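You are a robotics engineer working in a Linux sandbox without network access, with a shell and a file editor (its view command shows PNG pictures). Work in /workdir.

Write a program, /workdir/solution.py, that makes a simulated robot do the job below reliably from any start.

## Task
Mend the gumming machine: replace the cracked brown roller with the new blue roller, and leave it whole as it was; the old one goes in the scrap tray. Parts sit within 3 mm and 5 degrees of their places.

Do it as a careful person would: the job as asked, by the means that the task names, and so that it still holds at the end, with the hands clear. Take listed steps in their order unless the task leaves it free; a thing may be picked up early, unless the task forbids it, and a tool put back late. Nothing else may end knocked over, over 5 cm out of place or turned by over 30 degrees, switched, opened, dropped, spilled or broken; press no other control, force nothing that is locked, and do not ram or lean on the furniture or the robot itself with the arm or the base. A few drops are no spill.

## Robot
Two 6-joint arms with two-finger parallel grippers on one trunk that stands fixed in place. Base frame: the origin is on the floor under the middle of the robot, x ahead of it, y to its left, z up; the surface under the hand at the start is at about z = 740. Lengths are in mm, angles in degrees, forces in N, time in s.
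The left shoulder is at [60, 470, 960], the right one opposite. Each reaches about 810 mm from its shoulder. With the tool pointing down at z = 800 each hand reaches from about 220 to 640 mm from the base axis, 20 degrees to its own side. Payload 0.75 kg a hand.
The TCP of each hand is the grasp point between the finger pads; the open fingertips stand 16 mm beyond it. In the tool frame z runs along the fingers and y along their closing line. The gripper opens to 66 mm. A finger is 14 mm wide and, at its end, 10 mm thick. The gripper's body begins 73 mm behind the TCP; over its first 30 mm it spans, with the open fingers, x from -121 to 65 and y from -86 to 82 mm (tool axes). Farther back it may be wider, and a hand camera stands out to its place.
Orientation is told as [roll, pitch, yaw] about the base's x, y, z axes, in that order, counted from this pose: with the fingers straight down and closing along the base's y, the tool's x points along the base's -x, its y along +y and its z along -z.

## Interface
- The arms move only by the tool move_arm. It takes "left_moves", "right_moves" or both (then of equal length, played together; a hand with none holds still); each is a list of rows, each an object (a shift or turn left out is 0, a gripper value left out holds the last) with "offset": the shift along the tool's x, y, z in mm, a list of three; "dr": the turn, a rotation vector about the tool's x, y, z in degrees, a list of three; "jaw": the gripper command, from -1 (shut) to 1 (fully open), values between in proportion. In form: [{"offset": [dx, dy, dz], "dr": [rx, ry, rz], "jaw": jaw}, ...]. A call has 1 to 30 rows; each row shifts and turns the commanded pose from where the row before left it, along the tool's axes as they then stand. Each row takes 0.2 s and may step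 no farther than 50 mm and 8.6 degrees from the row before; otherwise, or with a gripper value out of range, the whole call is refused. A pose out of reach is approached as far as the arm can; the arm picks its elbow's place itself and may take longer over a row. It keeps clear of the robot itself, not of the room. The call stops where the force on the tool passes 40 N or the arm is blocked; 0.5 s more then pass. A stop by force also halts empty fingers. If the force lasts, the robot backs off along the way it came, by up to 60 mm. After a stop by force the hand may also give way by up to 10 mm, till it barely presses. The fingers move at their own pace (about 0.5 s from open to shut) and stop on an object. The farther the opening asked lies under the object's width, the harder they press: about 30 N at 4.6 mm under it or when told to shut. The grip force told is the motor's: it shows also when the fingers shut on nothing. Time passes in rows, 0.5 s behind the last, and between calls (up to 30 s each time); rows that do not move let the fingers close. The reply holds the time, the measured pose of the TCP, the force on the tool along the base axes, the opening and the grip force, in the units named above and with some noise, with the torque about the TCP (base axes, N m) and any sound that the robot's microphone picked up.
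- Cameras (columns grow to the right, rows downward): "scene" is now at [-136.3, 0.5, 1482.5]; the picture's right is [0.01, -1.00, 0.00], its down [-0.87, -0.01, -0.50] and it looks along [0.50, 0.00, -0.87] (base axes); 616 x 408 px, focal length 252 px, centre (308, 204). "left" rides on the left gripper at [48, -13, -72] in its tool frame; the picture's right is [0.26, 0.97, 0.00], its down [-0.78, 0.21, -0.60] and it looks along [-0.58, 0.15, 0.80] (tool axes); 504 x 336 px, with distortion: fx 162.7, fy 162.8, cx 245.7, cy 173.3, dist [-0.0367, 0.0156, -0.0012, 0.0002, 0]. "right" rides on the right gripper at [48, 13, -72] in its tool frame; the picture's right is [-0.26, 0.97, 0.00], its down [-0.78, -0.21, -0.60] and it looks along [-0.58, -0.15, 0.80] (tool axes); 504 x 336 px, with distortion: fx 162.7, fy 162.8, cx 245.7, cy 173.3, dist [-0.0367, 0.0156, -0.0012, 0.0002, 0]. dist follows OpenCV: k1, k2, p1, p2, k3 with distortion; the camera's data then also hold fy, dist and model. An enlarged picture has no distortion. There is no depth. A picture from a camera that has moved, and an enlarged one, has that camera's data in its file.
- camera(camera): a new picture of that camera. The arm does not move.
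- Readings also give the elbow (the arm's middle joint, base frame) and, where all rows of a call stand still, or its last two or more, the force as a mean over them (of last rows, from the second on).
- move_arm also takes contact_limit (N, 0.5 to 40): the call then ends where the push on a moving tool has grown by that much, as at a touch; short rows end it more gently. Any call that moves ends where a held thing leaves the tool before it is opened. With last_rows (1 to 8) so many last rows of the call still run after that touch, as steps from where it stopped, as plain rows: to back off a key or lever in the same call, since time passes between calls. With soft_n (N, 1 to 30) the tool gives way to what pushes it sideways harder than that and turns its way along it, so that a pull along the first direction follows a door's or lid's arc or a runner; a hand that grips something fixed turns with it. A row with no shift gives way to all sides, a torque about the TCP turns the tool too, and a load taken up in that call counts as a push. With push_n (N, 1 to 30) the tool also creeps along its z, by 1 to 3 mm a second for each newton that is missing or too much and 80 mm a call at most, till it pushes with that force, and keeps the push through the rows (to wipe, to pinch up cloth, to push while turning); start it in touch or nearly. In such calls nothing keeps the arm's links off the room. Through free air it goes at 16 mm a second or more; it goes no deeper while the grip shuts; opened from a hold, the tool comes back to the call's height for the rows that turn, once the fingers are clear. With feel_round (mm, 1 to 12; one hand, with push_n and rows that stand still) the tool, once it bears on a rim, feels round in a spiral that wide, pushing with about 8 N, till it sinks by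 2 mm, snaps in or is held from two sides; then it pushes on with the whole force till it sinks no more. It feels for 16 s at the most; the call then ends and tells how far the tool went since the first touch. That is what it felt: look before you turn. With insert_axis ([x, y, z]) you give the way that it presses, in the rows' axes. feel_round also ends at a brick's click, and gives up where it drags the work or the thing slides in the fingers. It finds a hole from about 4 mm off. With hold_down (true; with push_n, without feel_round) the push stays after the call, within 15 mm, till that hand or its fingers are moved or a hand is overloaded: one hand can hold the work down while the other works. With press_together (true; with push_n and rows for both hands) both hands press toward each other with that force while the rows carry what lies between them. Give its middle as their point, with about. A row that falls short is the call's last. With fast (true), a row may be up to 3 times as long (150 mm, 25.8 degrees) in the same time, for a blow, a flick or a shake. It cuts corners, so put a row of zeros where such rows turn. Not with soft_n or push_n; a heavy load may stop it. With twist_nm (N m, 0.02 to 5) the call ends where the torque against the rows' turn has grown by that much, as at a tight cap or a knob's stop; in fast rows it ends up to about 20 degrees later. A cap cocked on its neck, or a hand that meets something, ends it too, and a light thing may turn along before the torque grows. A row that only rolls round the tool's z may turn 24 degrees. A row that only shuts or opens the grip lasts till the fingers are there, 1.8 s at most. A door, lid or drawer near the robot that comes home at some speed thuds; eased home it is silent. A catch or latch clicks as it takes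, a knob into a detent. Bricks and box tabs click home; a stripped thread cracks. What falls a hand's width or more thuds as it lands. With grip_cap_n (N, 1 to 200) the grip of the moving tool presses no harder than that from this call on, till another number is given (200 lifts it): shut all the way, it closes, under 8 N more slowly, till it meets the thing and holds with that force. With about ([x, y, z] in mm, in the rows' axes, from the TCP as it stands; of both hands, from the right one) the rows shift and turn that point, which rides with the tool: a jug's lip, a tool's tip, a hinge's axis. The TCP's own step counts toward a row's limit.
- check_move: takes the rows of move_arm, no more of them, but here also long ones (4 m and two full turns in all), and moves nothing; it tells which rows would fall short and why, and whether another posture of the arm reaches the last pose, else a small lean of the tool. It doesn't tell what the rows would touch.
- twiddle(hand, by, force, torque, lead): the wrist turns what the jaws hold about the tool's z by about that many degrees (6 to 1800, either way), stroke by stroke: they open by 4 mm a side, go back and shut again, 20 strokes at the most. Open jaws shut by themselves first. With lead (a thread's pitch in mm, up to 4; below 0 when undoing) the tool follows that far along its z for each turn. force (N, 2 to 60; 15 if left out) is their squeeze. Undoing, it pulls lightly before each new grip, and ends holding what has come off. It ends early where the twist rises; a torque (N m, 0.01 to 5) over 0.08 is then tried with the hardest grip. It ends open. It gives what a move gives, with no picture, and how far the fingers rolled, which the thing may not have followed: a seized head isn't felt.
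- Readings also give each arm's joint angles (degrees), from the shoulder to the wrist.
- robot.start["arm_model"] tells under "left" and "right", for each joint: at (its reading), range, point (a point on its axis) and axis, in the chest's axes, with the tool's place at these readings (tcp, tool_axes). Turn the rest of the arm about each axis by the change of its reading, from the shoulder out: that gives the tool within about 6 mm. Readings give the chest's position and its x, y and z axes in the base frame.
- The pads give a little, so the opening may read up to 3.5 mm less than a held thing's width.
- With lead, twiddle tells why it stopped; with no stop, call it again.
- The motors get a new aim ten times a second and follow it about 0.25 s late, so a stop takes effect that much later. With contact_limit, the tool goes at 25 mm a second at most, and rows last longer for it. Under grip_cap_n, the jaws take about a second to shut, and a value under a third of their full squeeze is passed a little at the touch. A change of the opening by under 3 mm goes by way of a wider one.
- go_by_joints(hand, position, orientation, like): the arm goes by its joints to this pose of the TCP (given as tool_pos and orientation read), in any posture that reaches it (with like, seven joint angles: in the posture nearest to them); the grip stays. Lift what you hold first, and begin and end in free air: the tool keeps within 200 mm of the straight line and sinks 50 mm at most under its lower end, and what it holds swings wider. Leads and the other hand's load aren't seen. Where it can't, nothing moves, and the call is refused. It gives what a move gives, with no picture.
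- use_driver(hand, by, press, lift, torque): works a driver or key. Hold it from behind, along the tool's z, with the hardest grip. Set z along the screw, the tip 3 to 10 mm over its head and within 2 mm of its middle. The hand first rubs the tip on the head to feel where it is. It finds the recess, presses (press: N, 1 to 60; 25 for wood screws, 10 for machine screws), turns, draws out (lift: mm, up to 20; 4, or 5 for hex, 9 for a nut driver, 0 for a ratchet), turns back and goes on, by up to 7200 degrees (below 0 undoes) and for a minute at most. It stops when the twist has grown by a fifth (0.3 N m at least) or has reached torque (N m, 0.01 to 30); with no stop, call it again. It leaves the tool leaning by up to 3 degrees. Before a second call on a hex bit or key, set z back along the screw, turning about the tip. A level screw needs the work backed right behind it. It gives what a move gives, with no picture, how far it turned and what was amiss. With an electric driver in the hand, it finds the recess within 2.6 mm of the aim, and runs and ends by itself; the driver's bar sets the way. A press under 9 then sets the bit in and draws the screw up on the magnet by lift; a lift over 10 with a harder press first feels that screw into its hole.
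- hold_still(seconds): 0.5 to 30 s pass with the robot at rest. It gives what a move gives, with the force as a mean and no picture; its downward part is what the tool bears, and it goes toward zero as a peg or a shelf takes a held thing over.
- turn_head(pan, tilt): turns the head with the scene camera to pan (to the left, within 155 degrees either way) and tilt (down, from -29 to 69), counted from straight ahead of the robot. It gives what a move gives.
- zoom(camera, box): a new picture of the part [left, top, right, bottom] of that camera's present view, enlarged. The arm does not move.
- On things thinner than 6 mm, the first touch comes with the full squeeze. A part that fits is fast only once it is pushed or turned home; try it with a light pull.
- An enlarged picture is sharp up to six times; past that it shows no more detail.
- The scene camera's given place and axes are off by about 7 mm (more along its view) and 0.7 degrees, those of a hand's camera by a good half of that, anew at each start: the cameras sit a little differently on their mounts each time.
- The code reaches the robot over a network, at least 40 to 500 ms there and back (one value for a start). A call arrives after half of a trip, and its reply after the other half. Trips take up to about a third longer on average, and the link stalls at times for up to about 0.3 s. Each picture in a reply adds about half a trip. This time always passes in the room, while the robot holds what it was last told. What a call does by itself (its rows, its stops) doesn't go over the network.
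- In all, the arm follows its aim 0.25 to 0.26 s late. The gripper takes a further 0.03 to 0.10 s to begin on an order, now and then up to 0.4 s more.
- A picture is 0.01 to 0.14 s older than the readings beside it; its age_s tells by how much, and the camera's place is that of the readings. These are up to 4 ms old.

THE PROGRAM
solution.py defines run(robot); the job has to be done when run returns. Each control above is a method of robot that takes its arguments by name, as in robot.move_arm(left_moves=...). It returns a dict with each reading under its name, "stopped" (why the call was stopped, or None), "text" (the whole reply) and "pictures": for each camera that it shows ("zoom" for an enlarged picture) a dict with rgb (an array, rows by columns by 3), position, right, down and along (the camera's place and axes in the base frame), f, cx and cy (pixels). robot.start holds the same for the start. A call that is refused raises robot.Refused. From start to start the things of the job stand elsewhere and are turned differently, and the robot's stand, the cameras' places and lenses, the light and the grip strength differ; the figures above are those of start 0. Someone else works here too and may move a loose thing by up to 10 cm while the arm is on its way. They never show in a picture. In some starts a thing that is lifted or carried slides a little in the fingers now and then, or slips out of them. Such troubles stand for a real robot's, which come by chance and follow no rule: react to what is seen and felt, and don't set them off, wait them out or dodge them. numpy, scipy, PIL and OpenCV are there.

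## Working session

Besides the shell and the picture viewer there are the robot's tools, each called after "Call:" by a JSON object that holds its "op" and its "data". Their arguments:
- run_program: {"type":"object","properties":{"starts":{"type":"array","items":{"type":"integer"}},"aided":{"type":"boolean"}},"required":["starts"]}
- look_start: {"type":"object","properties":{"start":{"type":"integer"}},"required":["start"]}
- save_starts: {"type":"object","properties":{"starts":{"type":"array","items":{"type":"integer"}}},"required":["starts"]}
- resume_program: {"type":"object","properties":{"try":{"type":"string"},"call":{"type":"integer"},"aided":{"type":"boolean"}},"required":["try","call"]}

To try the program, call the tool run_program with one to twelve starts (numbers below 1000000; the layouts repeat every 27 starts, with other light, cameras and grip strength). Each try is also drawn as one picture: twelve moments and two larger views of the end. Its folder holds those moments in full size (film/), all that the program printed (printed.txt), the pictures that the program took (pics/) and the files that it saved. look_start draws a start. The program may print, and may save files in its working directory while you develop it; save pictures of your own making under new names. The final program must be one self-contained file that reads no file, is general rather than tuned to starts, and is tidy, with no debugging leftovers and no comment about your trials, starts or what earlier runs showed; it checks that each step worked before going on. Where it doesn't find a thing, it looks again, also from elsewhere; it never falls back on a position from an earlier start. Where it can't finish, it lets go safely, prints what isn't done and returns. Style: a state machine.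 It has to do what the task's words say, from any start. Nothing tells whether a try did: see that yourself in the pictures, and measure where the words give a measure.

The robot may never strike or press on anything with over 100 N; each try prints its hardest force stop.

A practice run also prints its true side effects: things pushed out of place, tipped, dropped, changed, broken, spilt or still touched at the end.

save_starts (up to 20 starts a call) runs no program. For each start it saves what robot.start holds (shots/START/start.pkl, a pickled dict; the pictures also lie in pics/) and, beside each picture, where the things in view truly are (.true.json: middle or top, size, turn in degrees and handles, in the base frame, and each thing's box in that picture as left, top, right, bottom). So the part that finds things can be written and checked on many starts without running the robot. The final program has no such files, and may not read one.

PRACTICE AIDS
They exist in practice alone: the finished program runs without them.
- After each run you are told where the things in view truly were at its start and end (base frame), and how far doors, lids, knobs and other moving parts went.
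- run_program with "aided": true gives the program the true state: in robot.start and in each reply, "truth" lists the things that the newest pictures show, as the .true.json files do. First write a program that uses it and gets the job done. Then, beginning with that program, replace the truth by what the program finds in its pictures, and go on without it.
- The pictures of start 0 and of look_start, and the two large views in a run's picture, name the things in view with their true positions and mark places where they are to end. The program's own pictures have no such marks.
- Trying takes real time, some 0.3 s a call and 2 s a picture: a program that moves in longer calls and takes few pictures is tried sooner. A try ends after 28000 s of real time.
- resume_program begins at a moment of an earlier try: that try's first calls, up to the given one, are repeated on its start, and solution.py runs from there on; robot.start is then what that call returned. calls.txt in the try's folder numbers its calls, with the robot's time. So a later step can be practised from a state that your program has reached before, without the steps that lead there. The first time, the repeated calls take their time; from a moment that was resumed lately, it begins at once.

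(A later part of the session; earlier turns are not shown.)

```bash
cd /workdir/dev; cat p8_plan.py; cat p6_hand.py
```

```text
# ---------------------------------------------------------------- choosing hands, grips and places

CRUISE = BENCH + 190        # the tool's height when it goes across
MARGINS = (2, 4, 8, 12, 16)
LOOKING_WIDTH = 50          # the least opening at which a hand's camera sees enough between the fingers
FINGER_END = grid((-7, 8), [0], [15.7])

# The hand takes the part, turned by `taken`, with the tool at `grip` on it, and brings it to `place`.
# Its fingers come and go at `opening`.
Move = namedtuple('Move', 'cost name hand grip taken place opening')


def cruising(tools):
    return shifted(tools, Z * np.maximum(CRUISE - tools[..., 2, 3:], 0))


def backed_off(tool, distance):
    """A pose so far from a grip on the way by which the open fingers come and go."""
    return shifted(tool, unit(Z - tool[:3, 1] * tool[2, 1]) * distance)


def grip_on(lean, slide, dip):
    """The tool's pose on a part: closing along the part's x, leaning along its y,
    the fingertips so far past its middle."""
    R = turn(X * lean) @ turn(Z * 90) @ POINTING_DOWN
    return pose((0, slide - (R @ (3, 0, 8))[1], -dip - (FINGER_END @ R[2]).min()), R)


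def grips_for(name, tight):
    """The grips on a part, their costs, and the turns that leave the part the same."""
    part, leans = PARTS[name], (-16, -8, 0, 8, 16, 23, 30, 37, 44)
    flips = [pose(R=turn(Z * flip)) for flip in (0, 180)]
    on_edge = (-64, 64) if tight and part.kind == 'pipe' else ()
    rolls = [pose(R=turn(Y * roll)) @ flip for roll in (0, -12, 12, -24, 24, *on_edge) for flip in flips]
    if part.kind == 'cap':
        steep = (-38, 52) if tight else ()
        ways = [(pose(Z * 4), 0, 0), (pose(Z * 4), -4, 2), (pose(Z * 4), 4, 2),
                (pose(Z * 4, turn(Z * 90)), 0, 3), (pose(R=turn(Y * 90)), 0, 3)]
        grips = [(way @ pose(R=turn(X * quarter)) @ flip @ grip_on(lean, slide, 2.5), cost + 8 * (lean in steep))
                 for way, slide, cost in ways[:None if tight else 1]
                 for quarter in (0, 90, 180, 270) for lean in (-46, -34, -25, *leans, *steep) for flip in flips]
    else:
        slides = (0, 12, 25, 40, 55, 70)[:4 + tight * (2 if part.kind == 'pipe' else 1)]
        dips = ((6.5, 4) if part.kind == 'pipe' else (16, 11, 5))[:None if tight else -1]
        grips = [(grip_on(lean, slide, dip), (slide / 30) ** 2 * (part.weight + 0.5) + 0.25 * (dips[0] - dip))
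                 for lean in leans for slide in np.unique(np.outer(BOTH, slides)) for dip in dips]
    if part.kind == 'pipe':
        grips = [(roll @ grip, cost) for grip, cost in grips for roll in rolls]
    return *map(np.array, zip(*grips)), np.array(rolls if part.kind == 'roller' else [np.eye(4)])


def gripper_points(hand, name, opening):
    """Points on the fingertips, on the rest of the fingers and on the gripper's body,
    as it opens and shuts on a part."""
    def fingers(z, x0, x1, inner, outer, count):
        ys = np.linspace(PARTS[name].width / 2 + inner, opening / 2 + outer, count)
        return grid((x0, x1), np.outer(BOTH, ys).ravel(), [z])
    tips = np.vstack([fingers(15.7, -7, 8, 0, 4, 2), fingers(2, -7, 11, 0, 10, 3)])
    shanks = np.vstack([fingers(-14, -13, 14, 3, 15, 3), fingers(-34, -17, 18, 6, 26, 4),
                        fingers(-54, -22, 22, 9, 39, 5)])
    body = np.vstack([grid((-28, -9, 9, 28), np.linspace(-86, 86, 11), [-73]), grid((-28, 28), (-86, 0, 86), [-102]),
                      grid(np.linspace(-121, -45, 6), (-24, -8, 8, 24), [-80]), grid([-121], (-24, 24), [-135]),
                      grid((42, 66), hand.sign * 13 + np.array([-11, 11]), (-68, -90)),
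                      grid((-35, 35), (-35, 35), (-150, -220))])
    return tips, shanks, body


class Planner:
    """Finds ways to move one part among the other things, which are mapped as heights over the bench.
    It leaves room for the moves booked for other parts, and can reckon without one of the things, or with the
    part lying elsewhere. Where room is tight, it opens the fingers less, comes nearer to things, takes the low ones
    that it doesn't know for flat, and makes do with worse grips."""

    def __init__(self, world, name, booked, without=None, tight=False, start=None):
        self.world, self.name, self.hands = world, name, list(world.hands.values())
        self.opening = PARTS[name].width + (9 if tight else 20)
        self.clearances = (1.5, 1.5, 3.5) if tight else (3.5, 3.5, 6)
        self.others, self.earlier = [move for other, move in booked.items() if move and other != name], booked.get(name)
        things = [(other, T) for other, T in world.poses.items()
                  if other not in (name, without) and not world.covers(other, name)]
        clutter = np.where(tight & (world.clutter == LOW), np.float32(5), world.clutter)
        self.heights = np.maximum(clutter, height_map(things + [(move.name, move.place) for move in self.others]))
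        self.widened = np.stack([cv2.dilate(self.heights, disc(margin)) for margin in MARGINS], -1)
        self.grips, grip_costs, self.turns = grips_for(name, tight)
        holder = world.holder()
        if holder and holder.held == name and start is None:
            self.grips, grip_costs = np.vstack([self.grips, [inv(holder.grip)]]), np.r_[grip_costs, 1000]
            self.taking = np.full((2, len(self.turns), len(self.grips)), np.inf)
            self.taking[self.hands.index(holder), 0, -1] = 0
        else:
            start = world.poses[name] if start is None else start
            self.taking = np.array([self.costs(hand, start[None])[0] for hand in self.hands]) + grip_costs
        goal = world.goal(name)
        self.finishing = np.array([self.costs(hand, goal[None])[0].min(0) for hand in self.hands]) + grip_costs
        if kind_of(name) == 'cap':      # The fingertips must stay clear of the post, on which its block comes to lie.
            self.finishing[:, [apply(grip, FINGER_END)[:, 2].min() < -1.5 for grip in self.grips]] = np.inf

    def crowding(self, hand, tools):
        """For each pose: how near the gripper comes to other things (inf if too near).
        Fingertips may graze the bench."""
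        cost, groups = np.zeros(len(tools)), gripper_points(hand, self.name, self.opening)
        for points, raised, least, ample in zip(groups, (4, 0, 0), self.clearances, (10, 12, 16)):
            alive = np.isfinite(cost)
            placed = points @ tools[alive, :3, :3].transpose(0, 2, 1) + tools[alive, None, :3, 3] + Z * raised
            room = np.minimum(placed[..., 2:] - BENCH - self.widened[cell_of(placed)], MARGINS).max(2).min(1)
            cost[alive] += np.where(room < least, np.inf, 5 * ramp(room, ample, least) ** 2)
        return cost

    def costs(self, hand, poses, wanted=True):
        """The cost of each pose of the part, turn of it and wanted grip on it."""
        tools = poses[:, None, None] @ self.turns[:, None] @ self.grips
        tried = wanted & (tools[..., 2, 2] < -0.6) & (np.linalg.norm(hand.wrist(tools), axis=-1) < 620)
        costs, tools = np.full(tried.shape, np.inf), tools[tried]
        lean, roll = np.degrees(np.arcsin(np.clip(tools[:, 2, :2].T, -1, 1)))
        strain = np.maximum(hand.strain(tools), 0.5 * hand.strain(cruising(tools)))
        cost = 0.02 * np.abs(lean + 8) + 0.07 * np.abs(roll) + strain
        cost[np.isfinite(cost)] += self.crowding(hand, tools[np.isfinite(cost)])
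        costs[tried] = cost
        return costs

    def cheapest(self, places, onward=False, wanted=True):
        """The best move with a wanted grip to one of the places, or None. They are given with their costs, the
        cheapest first. With onward, the place must allow for a second move to the part's goal."""
        first, second = np.where(wanted, self.taking.min(1), np.inf), self.finishing
        best, least = Move(np.inf, *[None] * 6), first.min() + (0.5 * second.min() if onward else 0)
        for at in range(0, len(places), 16):
            costs, poses = map(np.array, zip(*places[at:at + 16]))
            if costs[0] + least + 0.8 >= best.cost:
                break
            there = np.array([self.costs(hand, poses, np.isfinite(first[h]) | np.isfinite(second[h]))
                              for h, hand in enumerate(self.hands)])
            if onward:
                costs = costs + 0.5 * (there + second[:, None, None]).min((0, 2, 3))
            total = there + first[:, None, None] + costs[:, None, None]
            h, place, turned, grip = np.unravel_index(np.argmin(total), total.shape)
            if total.min() < best.cost:
                taken = self.turns[np.argmin(self.taking[h, :, grip])]
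                best = Move(total.min(), self.name, self.hands[h], self.grips[grip], taken,
                            poses[place] @ self.turns[turned], self.opening)
        return best if best.hand else None

    def headroom(self):
        """For each cell: how high a thing may stand there without being in the way of the booked moves."""
        headroom = np.full(self.heights.shape, 1000, np.float32)
        for move in self.others:
            for T in (self.world.poses[move.name] @ move.taken, move.place):
                points = apply(T @ move.grip, np.vstack(gripper_points(move.hand, move.name, move.opening)))
                np.minimum.at(headroom, cell_of(points), points[:, 2] - BENCH - 10)
        return cv2.erode(headroom, disc(8))

    def spots(self):
        """Places to lay the part down for a while, each with its cost, the cheapest first."""
        part, world, headroom = PARTS[self.name], self.world, self.headroom()
        half = SHAPES[self.name].corners.max(0)
        outline = grid((-half[0], half[0]), np.linspace(-half[1], half[1], 3 + int(half[1] // 10)), [0])
        inland = CELL * ndimage.distance_transform_edt(world.bench)
        free = (self.heights == 0) & (headroom > 2 * part.foot)
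        space = np.minimum(CELL * ndimage.distance_transform_edt(free), 0.6 * inland)
        middles = apply(world.poses['machine'], grid(np.arange(-210, 40, 10), np.arange(-360, 361, 15), [part.foot]))
        for costs in (self.taking, self.finishing):
            reaches = [np.linalg.norm(middles - hand.shoulder, axis=1)
                       for hand, cost in zip(self.hands, costs) if np.isfinite(cost).any()]
            middles = middles[np.min(reaches + [np.full(len(middles), np.inf)], 0) < 740]
        spots = []
        for yaw in np.arange(-90, 90, 30 if part.kind == 'cap' else 10):
            margins = space[cell_of(middles[:, None] + outline @ turn(Z * yaw).T)].min(1)
            costs = 5 * ramp(margins, 28, 6) ** 2 + 0.01 * abs(yaw)
            costs += 0.004 * np.abs(middles[:, 1] - world.poses['machine'][1, 3])
            costs += 2 * ramp(inland[cell_of(middles)], 130, 40)
            spots += [(cost + 6 * (part.kind == 'roller'), *middle, yaw)
                      for cost, middle in zip(costs[margins > 6], middles[margins > 6])]
        spots.sort()
        kept = set((np.linspace(0, 1, 240) ** 2 * len(spots)).astype(int))
        booked = (*self.earlier.place[:2, 3], yaw_of(self.earlier.place)) if self.earlier else (0, 0, 0)
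        spots = [(cost, flat(x, y, z, yaw)) for i, (cost, x, y, z, yaw) in enumerate(spots)
                 if i in kept or np.hypot(x - booked[0], y - booked[1]) < 20 and abs(wrap(yaw - booked[2], 180)) < 1]
        if part.kind == 'cap':
            spots += [(cost + 10, T @ pose(R=turn(X * tilt))) for cost, T in spots[::2] for tilt in (90, -90, 180)]
        if part.kind == 'pipe' and abs(world.poses[self.name][2, 0]) > 0.7:
            spots += [(cost + 10, T @ pose(Z * 7, turn(Y * side * 40))) for cost, T in spots[::4] for side in BOTH]
        if part.kind == 'roller' and 'rest' in world.poses:
            for x in NOTCHES:
                T = world.poses['rest'] @ pose((x, 0, 3 + 1.5 * part.foot))
                under = cell_of(apply(T, outline))
                if self.widened[under][:, 2].max() < 23 and headroom[under].min() > 3 + 2.5 * part.foot:
                    spots.append((0.0, T))
        return sorted(spots, key=lambda spot: spot[0])

    def straight(self):
        return self.cheapest([(0.0, self.world.goal(self.name))], False, np.isfinite(self.finishing))

    def aside(self):
        return self.cheapest(self.spots(), True)


def attempt(world, name, to_goal, booked, without=None, tight=False, start=None):
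    planner = Planner(world, name, booked, without, tight, start)
    return to_goal and planner.straight() or planner.aside()


def detour(world, name):
    """A move after which a part lies so that two more can bring it to its goal, or None."""
    planner, alike = Planner(world, name, {}, None, True), defaultdict(list)
    for cost, T in planner.spots():
        alike[tuple(T[:3, :3].round(1).flat)].append((cost, T))
    moves = sorted(filter(None, map(planner.cheapest, alike.values())), key=lambda move: move.cost)
    return next((move for move in moves if attempt(world, name, True, {}, None, True, move.place)), None)


def share_out(world, name, booked):
    """Books a move for each part that has one to come; the part named is to be laid aside. If the bookings so far
    leave one without room, the rods get first choice in every order, and the best outcome is kept."""
    task = world.next_part()
    aside = [part for part in PARTS if part == name or world.covers(part, task)]
    parts = [part for part in PARTS if part in aside or not world.done(part)]

    def book(order, booked):
        booked = {part: move for part, move in booked.items() if part in parts}
        for part in order:
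            booked[part] = attempt(world, part, part not in aside, booked)
        return booked

    def total(booked):
        return sum(move.cost ** 1.5 if move else 500 for move in booked.values())

    options = [book(parts, booked)] if booked else []
    if not options or not all(options[0].values()):
        first = book([part for part in parts if part == 'brown roller'], {})
        rods = [part for part in parts if part not in first and kind_of(part) != 'cap']
        options.append(book(parts, min((book(order, first) for order in itertools.permutations(rods)), key=total)))
    return min(options, key=total)


def plan(world, name, to_goal, booked):
    """The next move to get a part to its goal, or else out of the way, or None. The moves to come are kept in `booked`.
    A neighbour that leaves no room is moved first."""
    move = to_goal and Planner(world, name, {}).straight()
    if not move:
        shared = share_out(world, name, booked)
        booked.clear()
        booked.update(shared)
        move = booked[name]
    neighbours = [part for part in world.loose()
                  if part in PARTS and part != name and not world.done(part) and not world.holder()]
    for tight in (False, True):
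        move = move or attempt(world, name, to_goal, {}, None, tight)
        for other in neighbours:
            wanted = not move and attempt(world, name, to_goal, {}, other, tight)
            move = move or wanted and attempt(world, other, False, {name: wanted}, None, tight)
    move = move or detour(world, name)
    if move:
        booked.pop(move.name, None)
    return move


class Hand(Drive):
    """An arm with what its camera has shown of where the fingers truly are."""

    # Spreads of the joints' zero errors, of the tool's shift and turn on the wrist and of the shoulder's place,
    FAULTS = np.array([2, 2.5, 3.5, 5, 3.5, 3.5, 2, 2, 2.5, 0.6, 0.6, 0.6, 7, 7, 3])
    LOCAL = np.diag([1.2, 1.2, 1.2, 0.3, 0.3, 0.3]) ** 2      # and of what these leave unexplained.

    def __init__(self, robot, side):
        super().__init__(robot, side)
        self.lens = View(robot.start['pictures'][side], side, 1)
        self.mount = self.told_mount = inv(self.read) @ self.lens.told
        self.held, self.grip, self.loads, self.calibrated = None, None, 0, False
        self.faults, self.sightings = np.zeros(len(self.FAULTS)), []
        typical = pose((430, -self.sign * 150, 900), POINTING_DOWN)
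        self.note(typical, typical, np.diag([10, 10, 10, 30, 30, 30]) ** 2.0)

    def load(self, name, grip):
        """Takes up that the hand holds a part, with this pose in the tool's frame, or nothing."""
        self.held, self.grip, self.loads = name, grip, self.loads + 1
        self.lift = self.weight()

    def weight(self):
        return PARTS[self.held].weight if self.held else 0.0

    def holds(self, name, grip):
        """Whether the shut fingers stand as far apart as a part is wide at a grip."""
        return abs(self.opening + 1 - width_at(name, grip)) < 4.5

    def let_go(self, opening):
        self.lift = 0.0
        self.relax()
        self.send([self.aim], opening)
        self.load(None, None)

    def pictured(self, picture):
        """A picture's camera data tell how the motors read when it was taken."""
        self.read = View(picture, self.side, 1).told @ inv(self.told_mount)

    def modelled(self, q, faults):
        x = faults * self.FAULTS
        return shifted(self.forward(q + x[:6]) @ step(x[6:12]), x[12:])

    def slopes(self, q):
        base = self.modelled(q, self.faults)
        return np.array([gap(base, self.modelled(q, self.faults + d)) for d in np.eye(len(self.faults)) * 0.01]).T * 100

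    def likeness(self, q, load):
        """How far the unexplained error at these joint angles goes with that at each sighting."""
        apart = np.sum((np.array([s[0] for s in self.sightings]) - q) ** 2, 1)
        same = np.array([s[1] == load for s in self.sightings])
        return np.exp(-apart / 1250) * (0.8 + 0.2 * same) + 0.15 * np.exp(-apart / 18) * same

    def note(self, read, true, scatter):
        """Takes up that the tool was seen at the true pose while the motors read the other."""
        self.sightings = self.sightings[:1] + self.sightings[1:][-29:]
        self.sightings.append((self.joints(read), self.loads, true, scatter + np.diag([0.25] * 3 + [0.07] * 3) ** 2))
        rest = np.kron([self.likeness(*s[:2]) for s in self.sightings], self.LOCAL)
        rest += linalg.block_diag(*[s[3] for s in self.sightings])
        for _ in range(3 if len(self.sightings) < 5 else 1):
            self.table = np.vstack([self.slopes(s[0]) for s in self.sightings])
            misses = np.concatenate([gap(self.modelled(s[0], self.faults), s[2]) for s in self.sightings])
            self.inverse = np.linalg.inv(self.table @ self.table.T + rest)
            self.weights = self.inverse @ (misses + self.table @ self.faults)
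            self.faults = self.table.T @ self.weights

    def truly(self, q):
        local = self.LOCAL @ (self.likeness(q, self.loads) @ self.weights.reshape(-1, 6))
        return bridged(self.modelled(q, self.faults), local)

    @property
    def tool(self):
        return self.truly(self.joints(self.read))

    def doubt(self):
        """The scatter of the tool's true pose."""
        q = self.joints(self.read)
        slopes = self.slopes(q)
        link = slopes @ self.table.T + np.kron(self.likeness(q, self.loads), self.LOCAL)
        return slopes @ slopes.T + 1.15 * self.LOCAL - link @ self.inverse @ link.T

    def joints_for(self, true):
        """The readings at which the tool truly has a pose, or comes nearest to it."""
        x = self.faults * self.FAULTS
        goal = true
        for _ in range(3):
            bare = shifted(goal, -x[12:]) @ inv(step(x[6:12]))
            q = self.joints(self.within_reach(bare, 604)) - x[:6]
            goal = bridged(true, gap(self.truly(q), self.modelled(q, self.faults)))
        return q

    def as_read(self, true):
        return self.forward(self.joints_for(true))

    def strain(self, tools):
        """For each true pose: how near it takes the joints to their limits (inf beyond them)."""
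        x = self.faults * self.FAULTS
        bare = shifted(tools, -x[12:]) @ inv(step(x[6:12]))
        _, shoulder, elbow, roll, pitch, spin = np.moveaxis(self.joints(bare) - x[:6], -1, 0)
        beyond = (np.linalg.norm(self.wrist(bare), axis=-1) > 601) | (elbow < 30) | (elbow > 160) | (shoulder > 67.5)
        beyond |= (pitch < 20) | (pitch > 120) | (np.abs(roll) > 100) | (np.abs(spin) > 165)
        near = 3 * ramp(elbow, 58, 30) ** 2 + 2 * ramp(pitch, 40, 20) + ramp(np.abs(spin), 120, 165)
        return np.where(beyond, np.inf, near)

    def go(self, *path, pace=35.0, opening=None):
        """Moves the true tool along straight lines through the poses."""
        reads, last = [], self.tool
        for goal in path:
            count = rows_for(last, goal, 70, 25)
            reads += [self.as_read(between(last, goal, (i + 1) / count)) for i in range(count)]
            last = goal
        self.run(reads, pace, opening)

    def go_exactly(self, goal, within=1.2, tries=4):
        if np.linalg.norm(self.miss(self.as_read(goal))) > 4:
            self.go(goal, pace=10)
        self.settle(self.as_read(goal), within, tries)

    def swing(self, start, goal):
        """The poses from one pose to another, turning about the vertical the way round that the wrist allows."""
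        change, M = self.joints(goal) - self.joints(start), goal[:3, :3] @ start[:3, :3].T
        near = self.sign * (change[0] - change[5])
        yaw = near + wrap(np.degrees(np.arctan2(M[1, 0] - M[0, 1], M[0, 0] + M[1, 1])) - near)
        unturned = pose(goal[:3, 3], turn(Z * -yaw) @ goal[:3, :3])
        shares = np.linspace(0, 1, 2 + int(abs(yaw) // 20))[1:]
        return [bridged(between(start, unturned, share), np.r_[0, 0, 0, Z * yaw * share]) for share in shares]

    def creep(self, goal, most, stride=6.0, until=None):
        """Goes straight up or down to a pose in strides. Against what resists it leans along the vertical alone,
        by `most` newtons at the most. Tells whether it got there, or heard the sound `until`."""
        way, push = np.sign(goal[2, 3] - self.tool[2, 3]), 0.0
        try:
            for _ in range(80):
                left = (goal[2, 3] - self.tool[2, 3]) * way
                if left < 1 or until and self.has_heard(until):
                    return True
                if push > most:
                    break
                ahead = shifted(goal, -Z * way * max(left - stride, 0))
                self.lift = self.weight() + way * push
                self.nudge(self.as_read(ahead), 0.9, 0)
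                short = (ahead[2, 3] - self.tool[2, 3]) * way
                push *= 0.6 if short < 0.4 * min(stride, left) else 1
                push += np.clip(0.4 * (short - 0.1 * stride), -3, 2.5)
            return False
        finally:
            self.lift = self.weight()

    def draw_up(self, goal):
        """Lifts straight up. If the load jams, the arm eases off and begins anew. Tells whether it got there."""
        for most in (8, 10, 12, 16):
            if self.creep(goal, most):
                return True
            self.relax()
        return False
```

```bash
cd /workdir/dev; cat p7_world.py
```

```text
# ---------------------------------------------------------------- what is where

BENCH = 740.0
LOW = 30.0      # how high an unknown thing on the bench is taken to be
CELL = 2.0
CELLS = grid(np.arange(140, 800, CELL), np.arange(-660, 620, CELL), [BENCH]).reshape(330, 640, 3)
WORK_AREA = grid((220, 740), (-560, 520), [BENCH])
FINGER_VIEW = np.array([(-120, 0, 0), (40, 0, 20), (0, 50, 0), (0, -50, 0)])

# How far a thing may be from where it is thought to be, along and about its own axes.
GUESS_SPREADS = {'furniture': (6, 6, 0, 0, 0, 4), 'roller': (7, 11, 5, 5, 0, 5),
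                 'pipe': (6, 11, 4, 5, 10, 5), 'cap': (4, 4, 0, 0, 0, 15)}
LOOSE_SPREADS = {'furniture': (3, 3, 0, 0, 0, 1.5), 'roller': (3, 3, 3, 3, 0, 2),
                 'pipe': (3, 3, 1, 0.5, 0, 2), 'cap': (3, 3, 0.5, 0, 0, 6)}
HELD_SPREADS = {'roller': (0.3, 2, 1.5, 2.5, 0, 0.3), 'pipe': (0.3, 2, 1.5, 2.5, 1, 0.3),
                'cap': (0.4, 1.5, 1.5, 3, 0.7, 0.7)}
SEATED_SPREADS = {'roller': (0, 0, 3, 1, 0, 0), 'pipe': (0, 0.5, 3, 1, 0, 0), 'cap': (0.5, 1.5, 2.5, 2, 2, 2)}
STAYING_SPREADS = (2, 2, 0, 0, 0, 1.5)
TUMBLED_SPREADS = (3, 3, 3, 3, 8, 3)


def kind_of(name):
    return PARTS[name].kind if name in PARTS else 'furniture'


def cell_of(points):
    index = np.rint((points[..., :2] - CELLS[0, 0, :2]) / CELL).astype(int)
    return np.clip(index[..., 0], 0, CELLS.shape[0] - 1), np.clip(index[..., 1], 0, CELLS.shape[1] - 1)


def disc(radius):
    return cv2.getStructuringElement(cv2.MORPH_ELLIPSE, (2 * int(round(radius / CELL)) + 1,) * 2)


def along_sight(eye, point, height):
    """Where a camera's line of sight to a point has a height."""
    rise = np.asarray(height)[..., None] - eye[2, 3]
    return eye[:3, 3] + (point - eye[:3, 3]) * rise / (point[..., 2:] - eye[2, 3])


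def rod_pose(middle, axis):
    across = unit(np.cross(axis, Z))
    return pose(middle, np.c_[across, unit(axis), np.cross(across, unit(axis))])


def rollings(name, T):
    """A part's pose, turned about its length in those ways that show differently."""
    return [T @ pose(R=turn(Y * roll)) for roll in ((0, -45, 45, 90) if name == 'pipe' else (0,))]


def height_map(things):
    heights = np.zeros(CELLS.shape[:2], np.float32)
    for name, T in things:
        corners, eye = apply(T, SHAPES[name].corners), T[:3, 3] + Z * 1e6
        area = tuple(slice(a, b + 1) for a, b in zip(cell_of(corners.min(0)), cell_of(corners.max(0))))
        reach = SHAPES[name].hits(apply(inv(T), eye), (CELLS[area].reshape(-1, 3) - eye) @ T[:3, :3])[0]
        heights[area] = np.maximum(heights[area], ((1 - reach) * (eye[2] - BENCH)).reshape(heights[area].shape))
    return heights


class World:
    """Keeps the poses of the things and brings them up to date from pictures."""

    def __init__(self, robot, hands):
        self.robot, self.hands, self.poses = robot, hands, {}
        self.lens, self.scene_error, self.colour = None, np.eye(4), {}
        self.bench = self.clutter = self.backdrop = self.unchanged = self.intact = None

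    def turn_head(self, pan, tilt):
        self.robot.turn_head(pan=pan, tilt=tilt)
        self.lens = View(self.robot.camera(camera='scene')['pictures']['scene'], 'scene', 1)

    def camera(self, name):
        if name == 'scene':
            return self.lens.told @ self.scene_error
        return self.hands[name].tool @ self.hands[name].mount

    def corners(self, name):
        return apply(self.poses[name], SHAPES[name].corners)

    def seat(self, name):
        return self.poses['machine'] @ PARTS[name].seat

    def goal(self, name):
        return self.poses['tray'] @ pose(Z * (4 + PARTS[name].foot)) if name == 'brown roller' else self.seat(name)

    def holder(self):
        return next((hand for hand in self.hands.values() if hand.held), None)

    def bodies(self, poses, tools):
        """The shapes and poses of everything known, the grippers included, and the poses of the cameras."""
        shapes, frames = {name: SHAPES[name] for name in poses}, dict(poses, scene=self.camera('scene'))
        for side, tool in tools.items():
            hand = self.hands[side]
            frames[side] = tool @ hand.mount
            for name, shape, shift in ((' +', FINGERS[1], 0.5), (' -', FINGERS[-1], -0.5), (' body', BODIES[side], 0)):
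                shapes[side + name], frames[side + name] = shape, tool @ pose(Y * shift * hand.opening)
        return shapes, frames

    def now(self):
        """The tools' poses; what they hold goes with them."""
        tools = {side: hand.tool for side, hand in self.hands.items()}
        for side, hand in self.hands.items():
            if hand.held:
                self.poses[hand.held] = tools[side] @ hand.grip
        return tools

    def bench_colour(self, camera, picture):
        """The bench's colour in a picture, from the spots where nothing known covers it."""
        view, eye = View(picture, camera, 1), self.camera(camera)
        pixels = np.stack(np.meshgrid(*[np.linspace(4, n - 5, 30) for n in view.size]), -1).reshape(-1, 2)
        rays = np.c_[(pixels - view.centre) / view.f, np.ones(len(pixels))] @ eye[:3, :3].T
        spots = eye[:3, 3] + rays * ((BENCH - eye[2, 3]) / np.minimum(rays[:, 2:], -1e-3))
        colours = sample(picture['rgb'].astype(np.float32), pixels)
        middle = self.poses['machine'][:3, 3] if 'machine' in self.poses else WORK_AREA.mean(0)
        bare = np.all(np.abs(spots - middle - (-15, 50, 0))[:, :2] < (135, 400), 1)
        if self.bench is not None:
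            bare &= (self.bench[cell_of(spots)] > 0) & (self.clutter[cell_of(spots)] == 0)
        shapes, frames = self.bodies(self.poses, self.now())
        for name, shape in shapes.items():
            T = inv(frames[name])
            bare &= shape.hits(apply(T, eye[:3, 3]), rays @ T[:3, :3].T)[0] == np.inf
        known = self.colour.get(camera, self.colour.get('scene'))
        if known is not None:
            red, yellow, light = tones(colours / known)
            bare &= (np.hypot(red, yellow) < 0.3) & (light > -0.7)
        if bare.sum() < 12:
            return np.median(colours, 0) if known is None else known
        colours = colours[bare]
        self.colour[camera] = np.median(colours[colours.mean(1) >= np.percentile(colours.mean(1), 35)], 0)
        return self.colour[camera]

    def snap(self, camera, points, margin=1.25):
        """A picture enlarged on some points."""
        lens = self.lens if camera == 'scene' else self.hands[camera].lens
        pixels = np.clip(lens.pixels(apply(inv(self.camera(camera)), points)), 0, lens.size)
        half = lens.size / 2 * np.clip(np.max(np.ptp(pixels, axis=0) * margin / lens.size), 1 / 6, 0.8)
        middle = np.clip((pixels.min(0) + pixels.max(0)) / 2, half, lens.size - half)
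        reply = self.robot.zoom(camera=camera, box=[float(v) for v in (*(middle - half), *(middle + half))])
        picture = reply['pictures']['zoom']
        if camera != 'scene':
            self.hands[camera].pictured(picture)
        return View(picture, camera, self.bench_colour(camera, picture))

    def on_bench(self, mask, wide):
        """Marks the bench's cells at which some pixels of the scene camera's view point."""
        pixels = wide.pixels(apply(inv(self.camera('scene')), CELLS))
        return ((sample(mask.astype(np.float32), pixels) > 0.5) & wide.inside(pixels)).astype(np.uint8)

    def overview(self):
        """The scene camera's wide view. It also tells where a lost part can't be:
        where all looks as it first did, and none of the things of the job was then."""
        wide = self.snap('scene', WORK_AREA, 1)
        if self.backdrop is not None:
            same = np.abs(cv2.GaussianBlur(wide.rgb, (0, 0), 1.0) - self.backdrop).max(2) < 0.12
            self.unchanged = cv2.erode(self.on_bench(same, wide), disc(12))
        return wide

    def hand_view(self, hand):
        return self.snap(hand.side, apply(hand.tool, FINGER_VIEW))

    def load_view(self, hand):
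        """The scene camera's view of the machine and of what a hand holds over it."""
        self.now()
        return self.snap('scene', np.vstack([self.corners('machine'), self.corners(hand.held)]), 1.1)

    def fit(self, views, loose, hand=None, fixed=(), rough=True, slack=1.5, seed=0):
        """Fits the poses of loose things (each with its spreads), and the hand's, to the views."""
        tools = self.now()
        root = np.linalg.cholesky(hand.doubt() * slack ** 2 + np.diag([0.6] * 3 + [0.2] * 3) ** 2) if hand else None
        free = {name: np.flatnonzero(spread) for name, spread in loose.items()}
        spread = np.concatenate([np.ones(6 if hand else 0), *[np.take(loose[name], free[name]) for name in loose]])

        def place(x):
            poses, moved = dict(self.poses), dict(tools)
            if hand:
                moved[hand.side], x = bridged(tools[hand.side], root @ x[:6]), x[6:]
                if hand.held:
                    poses[hand.held] = moved[hand.side] @ hand.grip
            for name, index in free.items():
                change = np.zeros(6)
                change[index], x = x[:len(index)], x[len(index):]
                resting = kind_of(name) == 'cap' and not (hand and hand.held == name)
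                poses[name] = bridged(poses[name], change) if resting else poses[name] @ step(change)
            return self.bodies(poses, moved)[1]

        fit = Fit(views, self.bodies(self.poses, tools)[0], [*loose, *fixed], place, spread, rough, seed)
        if hand:
            fit.tool = fit.frames[hand.side + ' body']
            fit.scatter = root @ np.linalg.inv(fit.information)[:6, :6] @ root.T
        return fit

    def find_mount(self, hand, least):
        """Measures from the fingertips in its picture where a hand's camera sits.
        Tells whether more than the share `least` of their outline showed."""
        view = self.snap(hand.side, apply(hand.tool, grid((-14, 14), (-45, 45), (-10, 20))))
        view.rgb *= 0.65        # This makes the fingers' lit faces count as black too.
        tips = {str(side): finger_tip(side) for side in BOTH}
        frames = {str(side): pose(Y * side * hand.opening / 2) for side in BOTH}
        fit = Fit([view], tips, list(tips), lambda x: {hand.side: step(x) @ hand.told_mount, **frames},
                  [4, 4, 4, 0.2, 0.2, 0.2])
        if fit.score > least:
            hand.mount = fit.frames[hand.side]
        return fit.score > least

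    def look(self, hand, loose=(), from_afar=False):
        """Measures where the hand truly is, and where the loose things named lie or how they sit in the hand.
        Returns how well the pictures bear out each thing that should show in them."""
        views = [self.hand_view(hand), self.load_view(hand)] if from_afar else [self.hand_view(hand)]
        spreads = {name: HELD_SPREADS[kind_of(name)] if name == hand.held else
                   TUMBLED_SPREADS if self.tumbled(name) else LOOSE_SPREADS[kind_of(name)] for name in loose}
        fixed = [name for name in self.poses
                 if name not in (*loose, hand.held) and (name in ('machine', 'rest') or self.in_machine(name))]
        fits = []
        for seed, slack in enumerate((1, 1.8, 1, 3)):
            wider = {name: np.multiply(spread, slack) for name, spread in spreads.items()}
            fits.append(self.fit(views, wider, hand, fixed, True, 1.5 * slack, seed))
            fit = max(fits, key=lambda f: f.score + sum(f.support[n] for n in loose))
            if fit.score > 0.5 and all(fit.support[n] > 0.5 for n in loose):
                break
        support = {n: fit.support[n] for n in fit.fitted if fit.count[n] > 5}
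        if fit.score > 0.35:
            hand.note(hand.read, fit.tool, fit.scatter)
            for name in loose:
                if support.get(name, 0) > 0.3:
                    self.poses[name] = fit.frames[name]
                    if name == hand.held:
                        hand.grip = inv(fit.tool) @ fit.frames[name]
        self.now()
        return support

    def covered(self, view, names):
        """Marks the pixels of a view that show some things."""
        covered = np.zeros(view.size[::-1], np.uint8)
        for name in names:
            for solid in SHAPES[name].solids:
                pixels = view.pixels(apply(inv(self.camera(view.camera)) @ self.poses[name], solid.corners))
                cv2.fillConvexPoly(covered, cv2.convexHull(np.rint(pixels).astype(np.int32)), 1)
        return covered

    def guesses(self, name, view, height, count=4):
        """The likeliest few poses of a thing that lies level with its origin so high over the bench."""
        to_camera = inv(self.camera(view.camera))
        spots, yaws = CELLS[35:290:3, 50:590:3].reshape(-1, 3) + Z * height, np.arange(-90, 90, 7.5)
        spots = spots[view.inside(view.pixels(apply(to_camera, spots)))]
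        scores = np.zeros((len(spots), len(yaws)))
        unexplained = 1 - self.covered(view, [other for other in self.poses if other in PARTS and other != name])
        for material, weight, shown, beside in marks(name):
            chance = cv2.GaussianBlur((likeness(material, view.rgb) * unexplained).astype(np.float32), (0, 0), 1.5)
            for i, yaw in enumerate(yaws):
                offsets = np.vstack([shown, beside]) @ (to_camera[:3, :3] @ turn(Z * yaw)).T
                pixels = view.pixels(apply(to_camera, spots)[:, None] + offsets)
                values = sample(chance, pixels)
                scores[:, i] += weight * (values[:, :len(shown)].mean(1) - values[:, len(shown):].mean(1))
        if self.unchanged is not None and name in PARTS:
            lines = along_sight(self.camera(view.camera), spots[:, None], BENCH + np.arange(10, 150, 10.0))
            scores[self.unchanged[cell_of(along_sight(self.camera('scene'), lines, BENCH))].all(1)] = 0
        found = []
        while len(found) < count and scores.size and scores.max() > 0.15:
            spot, yaw = np.unravel_index(np.argmax(scores), scores.shape)
            found.append(flat(*spots[spot], yaws[yaw]))
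            scores[np.linalg.norm(spots - spots[spot], axis=1) < 45] = 0
        return found

    def find_machine(self):
        """Finds the machine with its parts in it. It stands level on the bench,
        which shows the scene camera's error."""
        names = ['machine', *(name for name in PARTS if name != 'blue roller')]
        seats = {name: PARTS[name].seat if name in PARTS else np.eye(4) for name in names}
        for guess in self.guesses('machine', self.overview(), 0):
            view, eye = self.snap('scene', apply(guess, SHAPES['machine'].corners)), self.camera('scene')
            for seed in range(3):
                fit = Fit([view], {name: SHAPES[name] for name in names}, names,
                          lambda x: dict({name: guess @ step(x) @ seats[name] for name in names}, scene=eye),
                          [12, 8, 12, 0.8, 0.8, 4], True, seed)
                if fit.score > 0.55:
                    seen = fit.frames['machine']
                    level = flat(*along_sight(eye, seen[:3, 3], BENCH), yaw_of(seen))
                    self.scene_error = inv(self.lens.told) @ level @ inv(seen) @ eye
                    self.poses.update({name: level @ seats[name] for name in names})
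                    self.intact = view, self.camera('scene')
                    return True
        return False

    def likely(self, name, fit):
        """Whether a fit has found a thing itself: it isn't another part over again, nor a roller without its bushes."""
        twin = any(np.linalg.norm(T[:3, 3] - fit.frames[name][:3, 3]) < 12
                   for other, T in self.poses.items() if other in PARTS and other != name)
        return not twin and (fit.count['brass'] < 10 or fit.support['brass'] > 0.1)

    def confirm(self, name, guesses, view, spreads, least=0.5):
        """Fits one thing to a view, starting from each of some guesses. Of the results that the picture bears out,
        it keeps the one that explains the most, and tells how well it is borne out (0 if there is none)."""
        before, fits = self.poses.pop(name, None), []
        for seed, guess in itertools.product(range(2), guesses):
            if not fits or len(guesses) > 1:
                self.poses[name] = guess
                fit = self.fit([view], {name: spreads}, seed=seed)
                fits += [fit] * int(fit.support[name] > least and self.likely(name, fit))
        best = max(fits, key=lambda fit: fit.merit(name), default=None)
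        self.poses[name] = best.frames[name] if best else before
        if self.poses[name] is None:
            del self.poses[name]
        return best.support[name] if best else 0

    def stayed(self, name, wide):
        """Whether a loose thing still shows where it was, or else is hidden."""
        fit = self.fit([wide], {name: STAYING_SPREADS}, rough=False)
        return fit.support[name] > 0.25 or fit.count[name] < 0.2 * SHAPES[name].length.sum() / 25

    def slid(self, name, view):
        """A rod looks much the same when it is shifted along its axis.
        Tells whether a view shows that it is, and takes that up."""
        shapes, frames = self.bodies(self.poses, self.now())
        fits = [Fit([view], shapes, [name], lambda x: {**frames, name: frames[name] @ pose(x + Y * shift)},
                    (0.5, 2, 0.5), False) for shift in sorted(range(-105, 106, 7), key=abs)]
        best = max(fits, key=lambda fit: fit.merit(name))
        shift = (inv(frames[name]) @ best.frames[name])[1, 3]
        if abs(shift) < 6 or best.merit(name) < 1.15 * abs(fits[0].merit(name)) + 3:
            return False
        self.poses[name] = frames[name] @ pose(Y * shift)
        if self.holder():
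            self.holder().grip = self.holder().grip @ pose(Y * shift)
        return True

    def relocate(self, name, wide, handled):
        """Brings a loose thing's pose up to date: it is sought where it was, and then all over a wide view.
        One that was just handled gets a close look in any case."""
        if name in self.poses:
            last = [self.poses[name]]
            if not handled and self.confirm(name, last, wide, STAYING_SPREADS, 0.45):
                return True
            close = self.snap(wide.camera, self.corners(name), 1.4)
            if any(self.confirm(name, last, close, np.multiply(STAYING_SPREADS, slack)) for slack in (1, 3)):
                return True
            del self.poses[name]
        return self.find(name, wide)

    def stances(self, name, guess, eye):
        """Poses of a part that show about as the guess would: a cap on each of its faces,
        a rod sloping to or from the eye, or level on top of something."""
        line = along_sight(eye, guess[:3, 3], BENCH + np.arange(10, 160, 2.0))
        if kind_of(name) == 'cap':
            over = line[:, 2] - BENCH - height_map(self.poses.items())[cell_of(line)]
            faces = [(12, turn(X * tilt)) for tilt in (0, 58, 90, 180, -90, -58)]
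            faces += [(foot, turn(Z * yaw) @ turn(Y * tilt))
                      for foot, tilt in ((16, 46), (19, 90)) for yaw in range(0, 360, 45)]
            poses = [pose(spot - Z * (height - foot), guess[:3, :3] @ R) for foot, R in faces
                     for spot, height in zip(line, over) if -0.5 <= height - foot < 1.5]
        else:
            away = unit(np.cross(guess[:3, 1], np.cross(line[0] - line[1], guess[:3, 1])))
            poses = [guess, *(rod_pose(line[30], guess[:3, 1] + slope * away) for slope in (-0.8, -0.4, 0, 0.4, 0.8))]
            clear = self.gaps_under(name, line, np.tile(guess[:3, 1], (len(line), 1))).min(1) > -1.5
            on_top = line[1:][clear[1:] & ~clear[:-1]]
            poses += [pose(spot, guess[:3, :3]) for spot in on_top if spot[2] > guess[2, 3] + 15]
        poses += [self.seat(name)] * int(np.linalg.norm(line - self.seat(name)[:3, 3], axis=1).min() < 25)
        return [rolled for T in poses for rolled in rollings(name, T)]

    def find(self, name, wide):
        """Looks for a thing all over a wide view, and at the likely places closely."""
        kind, eye = kind_of(name), self.camera(wide.camera)
        for guess in self.guesses(name, wide, {'furniture': 0, 'roller': 22, 'pipe': 9, 'cap': 12}[kind]):
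            close = self.snap(wide.camera, apply(guess, SHAPES[name].corners), 1.4)
            stances = self.stances(name, guess, eye) if name in PARTS else [guess]
            support = self.confirm(name, stances, close, GUESS_SPREADS[kind])
            if support and kind in ('roller', 'pipe') and not self.seated(name):
                for trust, least in ((0, support - 0.12), (0.6, 0.4)):
                    borne = rollings(name, self.borne(name, eye, trust))
                    if self.confirm(name, borne, close, (2, 2, 1, 0.5, 10 * (kind == 'pipe'), 1), least):
                        break
                T = self.poses[name]
                if T[2, 2] > 0.95 and abs(T[2, 1]) < 0.02:
                    self.poses[name] = flat(*T[:3, 3], yaw_of(T))
            if support:
                return True
        return False

    def end_play(self, name, view):
        """Measures, if its ends show, how far along its axis a seated roller lies
        from where the intact machine had its own."""
        seat, shifts = self.seat(name), np.arange(-5, 5.1, 0.25)

        def ends(view, eye, shifts):
            down = unit(np.cross(seat[:3, 3] - eye[:3, 3], seat[:3, 1]))
            along = np.outer(BOTH, np.arange(81, 93.6, 0.5)) + np.reshape(shifts, (-1, 1, 1))
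            points = seat[:3, 3] + along[..., None, None] * seat[:3, 1]
            points = points - np.arange(9)[:, None] * down * np.sign(down[2])
            light = sample(np.log(view.rgb.mean(2) + 0.2), view.pixels(apply(inv(eye), points)))
            return unit(np.diff(light, axis=2).reshape(len(along), 2, -1))
        match = np.sum(ends(*self.intact, [0]) * ends(view, self.camera('scene'), shifts), 2).mean(1)
        if match.max() > 0.35:
            found = seat[1, 3] + shifts[np.argmax(match)]
            self.poses[name] = shifted(self.poses[name], Y * (found - self.poses[name][1, 3]))

    def inspect(self, name, view):
        """Measures whether a part that was just put into the machine is down in its seat.
        Tells whether it shows at all."""
        down = self.fit([view], {name: (0.3, 1, 0.5, 0, 0, 0)}, rough=False)
        free = self.fit([view], {name: SEATED_SPREADS[kind_of(name)]})
        higher = free.frames[name][2, 3] > self.poses[name][2, 3] + 1
        if higher and free.support[name] > max(down.support[name] + 0.1, 0.4):
            self.poses[name] = free.frames[name]
        return max(down.support[name], free.support[name]) > 0.3

    def gaps_under(self, name, middles, axes):
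        """For rods with these middles and axes: how far each half is over what lies under it."""
        heights = height_map(thing for thing in self.poses.items() if thing[0] != name)
        ys, share = np.linspace(-112, 112, 58), np.array([-0.8, -0.45, 0, 0.45, 0.8])
        radius = np.where(np.abs(ys) < 90, PARTS[name].foot, 8.5)[:, None, None]
        belly = (middles[:, None, None] + axes[:, None, None] * ys[:, None, None] + radius
                 * (unit(np.cross(axes, Z))[:, None, None] * share[:, None] - Z * np.sqrt(1 - share[:, None] ** 2)))
        return (belly[..., 2] - BENCH - heights[cell_of(belly)]).reshape(len(middles), 2, -1).min(2)

    def borne(self, name, eye, trust):
        """One picture leaves a rod's ends free along the lines of sight. This gives the pose in which both halves bear
        on what lies under them. A degree off the axis that was seen counts as much as a gap of `trust` mm."""
        heights = BENCH + np.arange(6, 210, 1.5)
        ends = [along_sight(eye, apply(self.poses[name], Y * 112 * end), heights) for end in BOTH]
        first, second = np.reshape(np.broadcast_arrays(ends[0][:, None], ends[1]), (2, -1, 3))
        stretch = np.abs(np.linalg.norm(first - second, axis=1) - 224)
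        near = stretch < max(6, stretch.min() + 1)
        middles, axes, stretch = (first + second)[near] / 2, unit(first - second)[near], stretch[near]
        gaps = np.abs(self.gaps_under(name, middles, axes)).sum(1)
        turned = np.degrees(np.linalg.norm(axes - self.poses[name][:3, 1], axis=1))
        best = np.argmin(gaps + 0.7 * stretch + 3 * np.abs(axes[:, 2]) + trust * turned)
        return rod_pose(middles[best], axes[best])

    def map_bench(self, wide):
        """Maps the bench's top, and what stands on it that is none of the things known.
        What is large and stands behind the machine is taken for an instruction board, which leans back."""
        smooth = cv2.GaussianBlur(wide.rgb, (0, 0), 1.0)
        red, yellow, light = tones(smooth)
        slope = np.linalg.norm(np.gradient(np.log(smooth + 0.03), axis=(0, 1)), axis=0).max(2)
        plain = (np.hypot(red, yellow) < 0.16) & (red + yellow > -0.12) & (np.abs(light + 0.15) < 0.45) & (slope < 0.03)
        covered = self.covered(wide, self.poses)
        if self.backdrop is None and all(name in self.poses for name in PARTS):
            self.backdrop = np.where(covered[..., None], np.inf, smooth)
        plain, covered = self.on_bench(plain, wide), self.on_bench(covered, wide)
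        labels = ndimage.label(cv2.morphologyEx(plain & ~covered, cv2.MORPH_OPEN, disc(4)))[0]
        around = apply(self.poses['machine'], grid((-80, -70, 0, 160), np.arange(-170, 171, 10), [0]))
        by_machine = labels[cell_of(around)]
        bare = np.isin(labels, by_machine[by_machine > 0]).astype(np.uint8)
        if not bare.any():
            raise Setback("the bench doesn't show")
        bench = cv2.fillConvexPoly(np.zeros_like(bare), cv2.convexHull(cv2.findNonZero(bare)), 1)
        self.bench = bench if self.bench is None else self.bench | bench
        known = bare | cv2.dilate(covered, disc(12))
        strange = cv2.morphologyEx(1 - (known | plain & self.bench), cv2.MORPH_OPEN, disc(7))
        behind = CELLS[..., 0] > self.poses['machine'][0, 3] + 70
        low = strange & (cv2.erode(self.bench, disc(8)) | behind)
        boards = cv2.morphologyEx((1 - known) * behind, cv2.MORPH_OPEN, np.ones((80, 25), np.uint8))
        boards |= cv2.morphologyEx(boards & self.bench, cv2.MORPH_CLOSE, np.ones((1, 61), np.uint8))
        slopes = boards * np.minimum(LOW + 2 * CELL * np.cumsum(boards, 0), 270)
        self.clutter = np.maximum(LOW * low, slopes).astype(np.float32)

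    def avoid(self, place):
        """Keeps a place free of parts till the bench is mapped anew."""
        self.clutter[np.linalg.norm(CELLS[..., :2] - place[:2, 3], axis=2) < 25] = LOW

    def in_machine(self, name):
        """Whether a part lies in or on the machine, if only with one end."""
        if name not in self.poses:
            return False
        along = np.outer((0, -0.9, -0.5, 0.5, 0.9), Y * SHAPES[name].corners[:, 1].max())
        x, y, z = apply(inv(self.poses['machine']) @ self.poses[name], along).T
        return bool(np.any((np.abs(x) < 45) & (np.abs(y) < 125) & (z > (15, 45, 45, 45, 45))))

    def seated(self, name):
        """Whether a part is in its seat, or nearly."""
        known = name in PARTS and name in self.poses
        return known and np.linalg.norm(self.poses[name][:3, 3] - self.seat(name)[:3, 3]) < 5

    def tumbled(self, name):
        """Whether a part that isn't round lies on none of its broad faces."""
        up = np.abs(self.poses[name][2, :3])
        return {'pipe': up[2], 'cap': up.max()}.get(kind_of(name), 1) < 0.995

    def loose(self):
        """The things that are neither in their seats nor in a hand."""
        return [name for name in ('tray', 'rest', *PARTS)
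                if not self.seated(name) and all(hand.held != name for hand in self.hands.values())]

    def lies_on(self, T, name):
        """Whether a place is over the tray or the rest."""
        half = SHAPES[name].corners.max(0)[:2]
        return name in self.poses and bool(np.all(np.abs(apply(inv(self.poses[name]), T[:3, 3])[:2]) < half))

    def covers(self, other, name):
        """Whether one part has to be out of the machine before another can get to its goal."""
        if other not in PARTS or other == name or not self.in_machine(other):
            return False
        if name == 'brown roller':
            return self.in_machine(name) and self.poses[other][2, 3] > self.poses[name][2, 3]
        return other == 'brown roller' or PARTS[other].seat[2, 3] > PARTS[name].seat[2, 3]

    def done(self, name):
        """Whether a part lies where the job wants it."""
        if name not in self.poses or 'tray' not in self.poses or self.holder() and self.holder().held == name:
            return False
        if name == 'brown roller':
            ends = apply(inv(self.poses['tray']) @ self.poses[name], [Y * 115, Y * -115])
            return bool(np.all(np.abs(ends) < (62, 142, 32)))
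        T = inv(self.seat(name)) @ self.poses[name]
        straight = np.abs(T[1, 1]) if kind_of(name) == 'roller' else min(abs(T[0, 0]), abs(T[1, 1]), T[2, 2])
        return np.linalg.norm(T[:3, 3]) < 2.6 and straight > np.cos(np.radians(4))

    def next_part(self):
        return next((name for name in PARTS if not self.done(name)), None)
```

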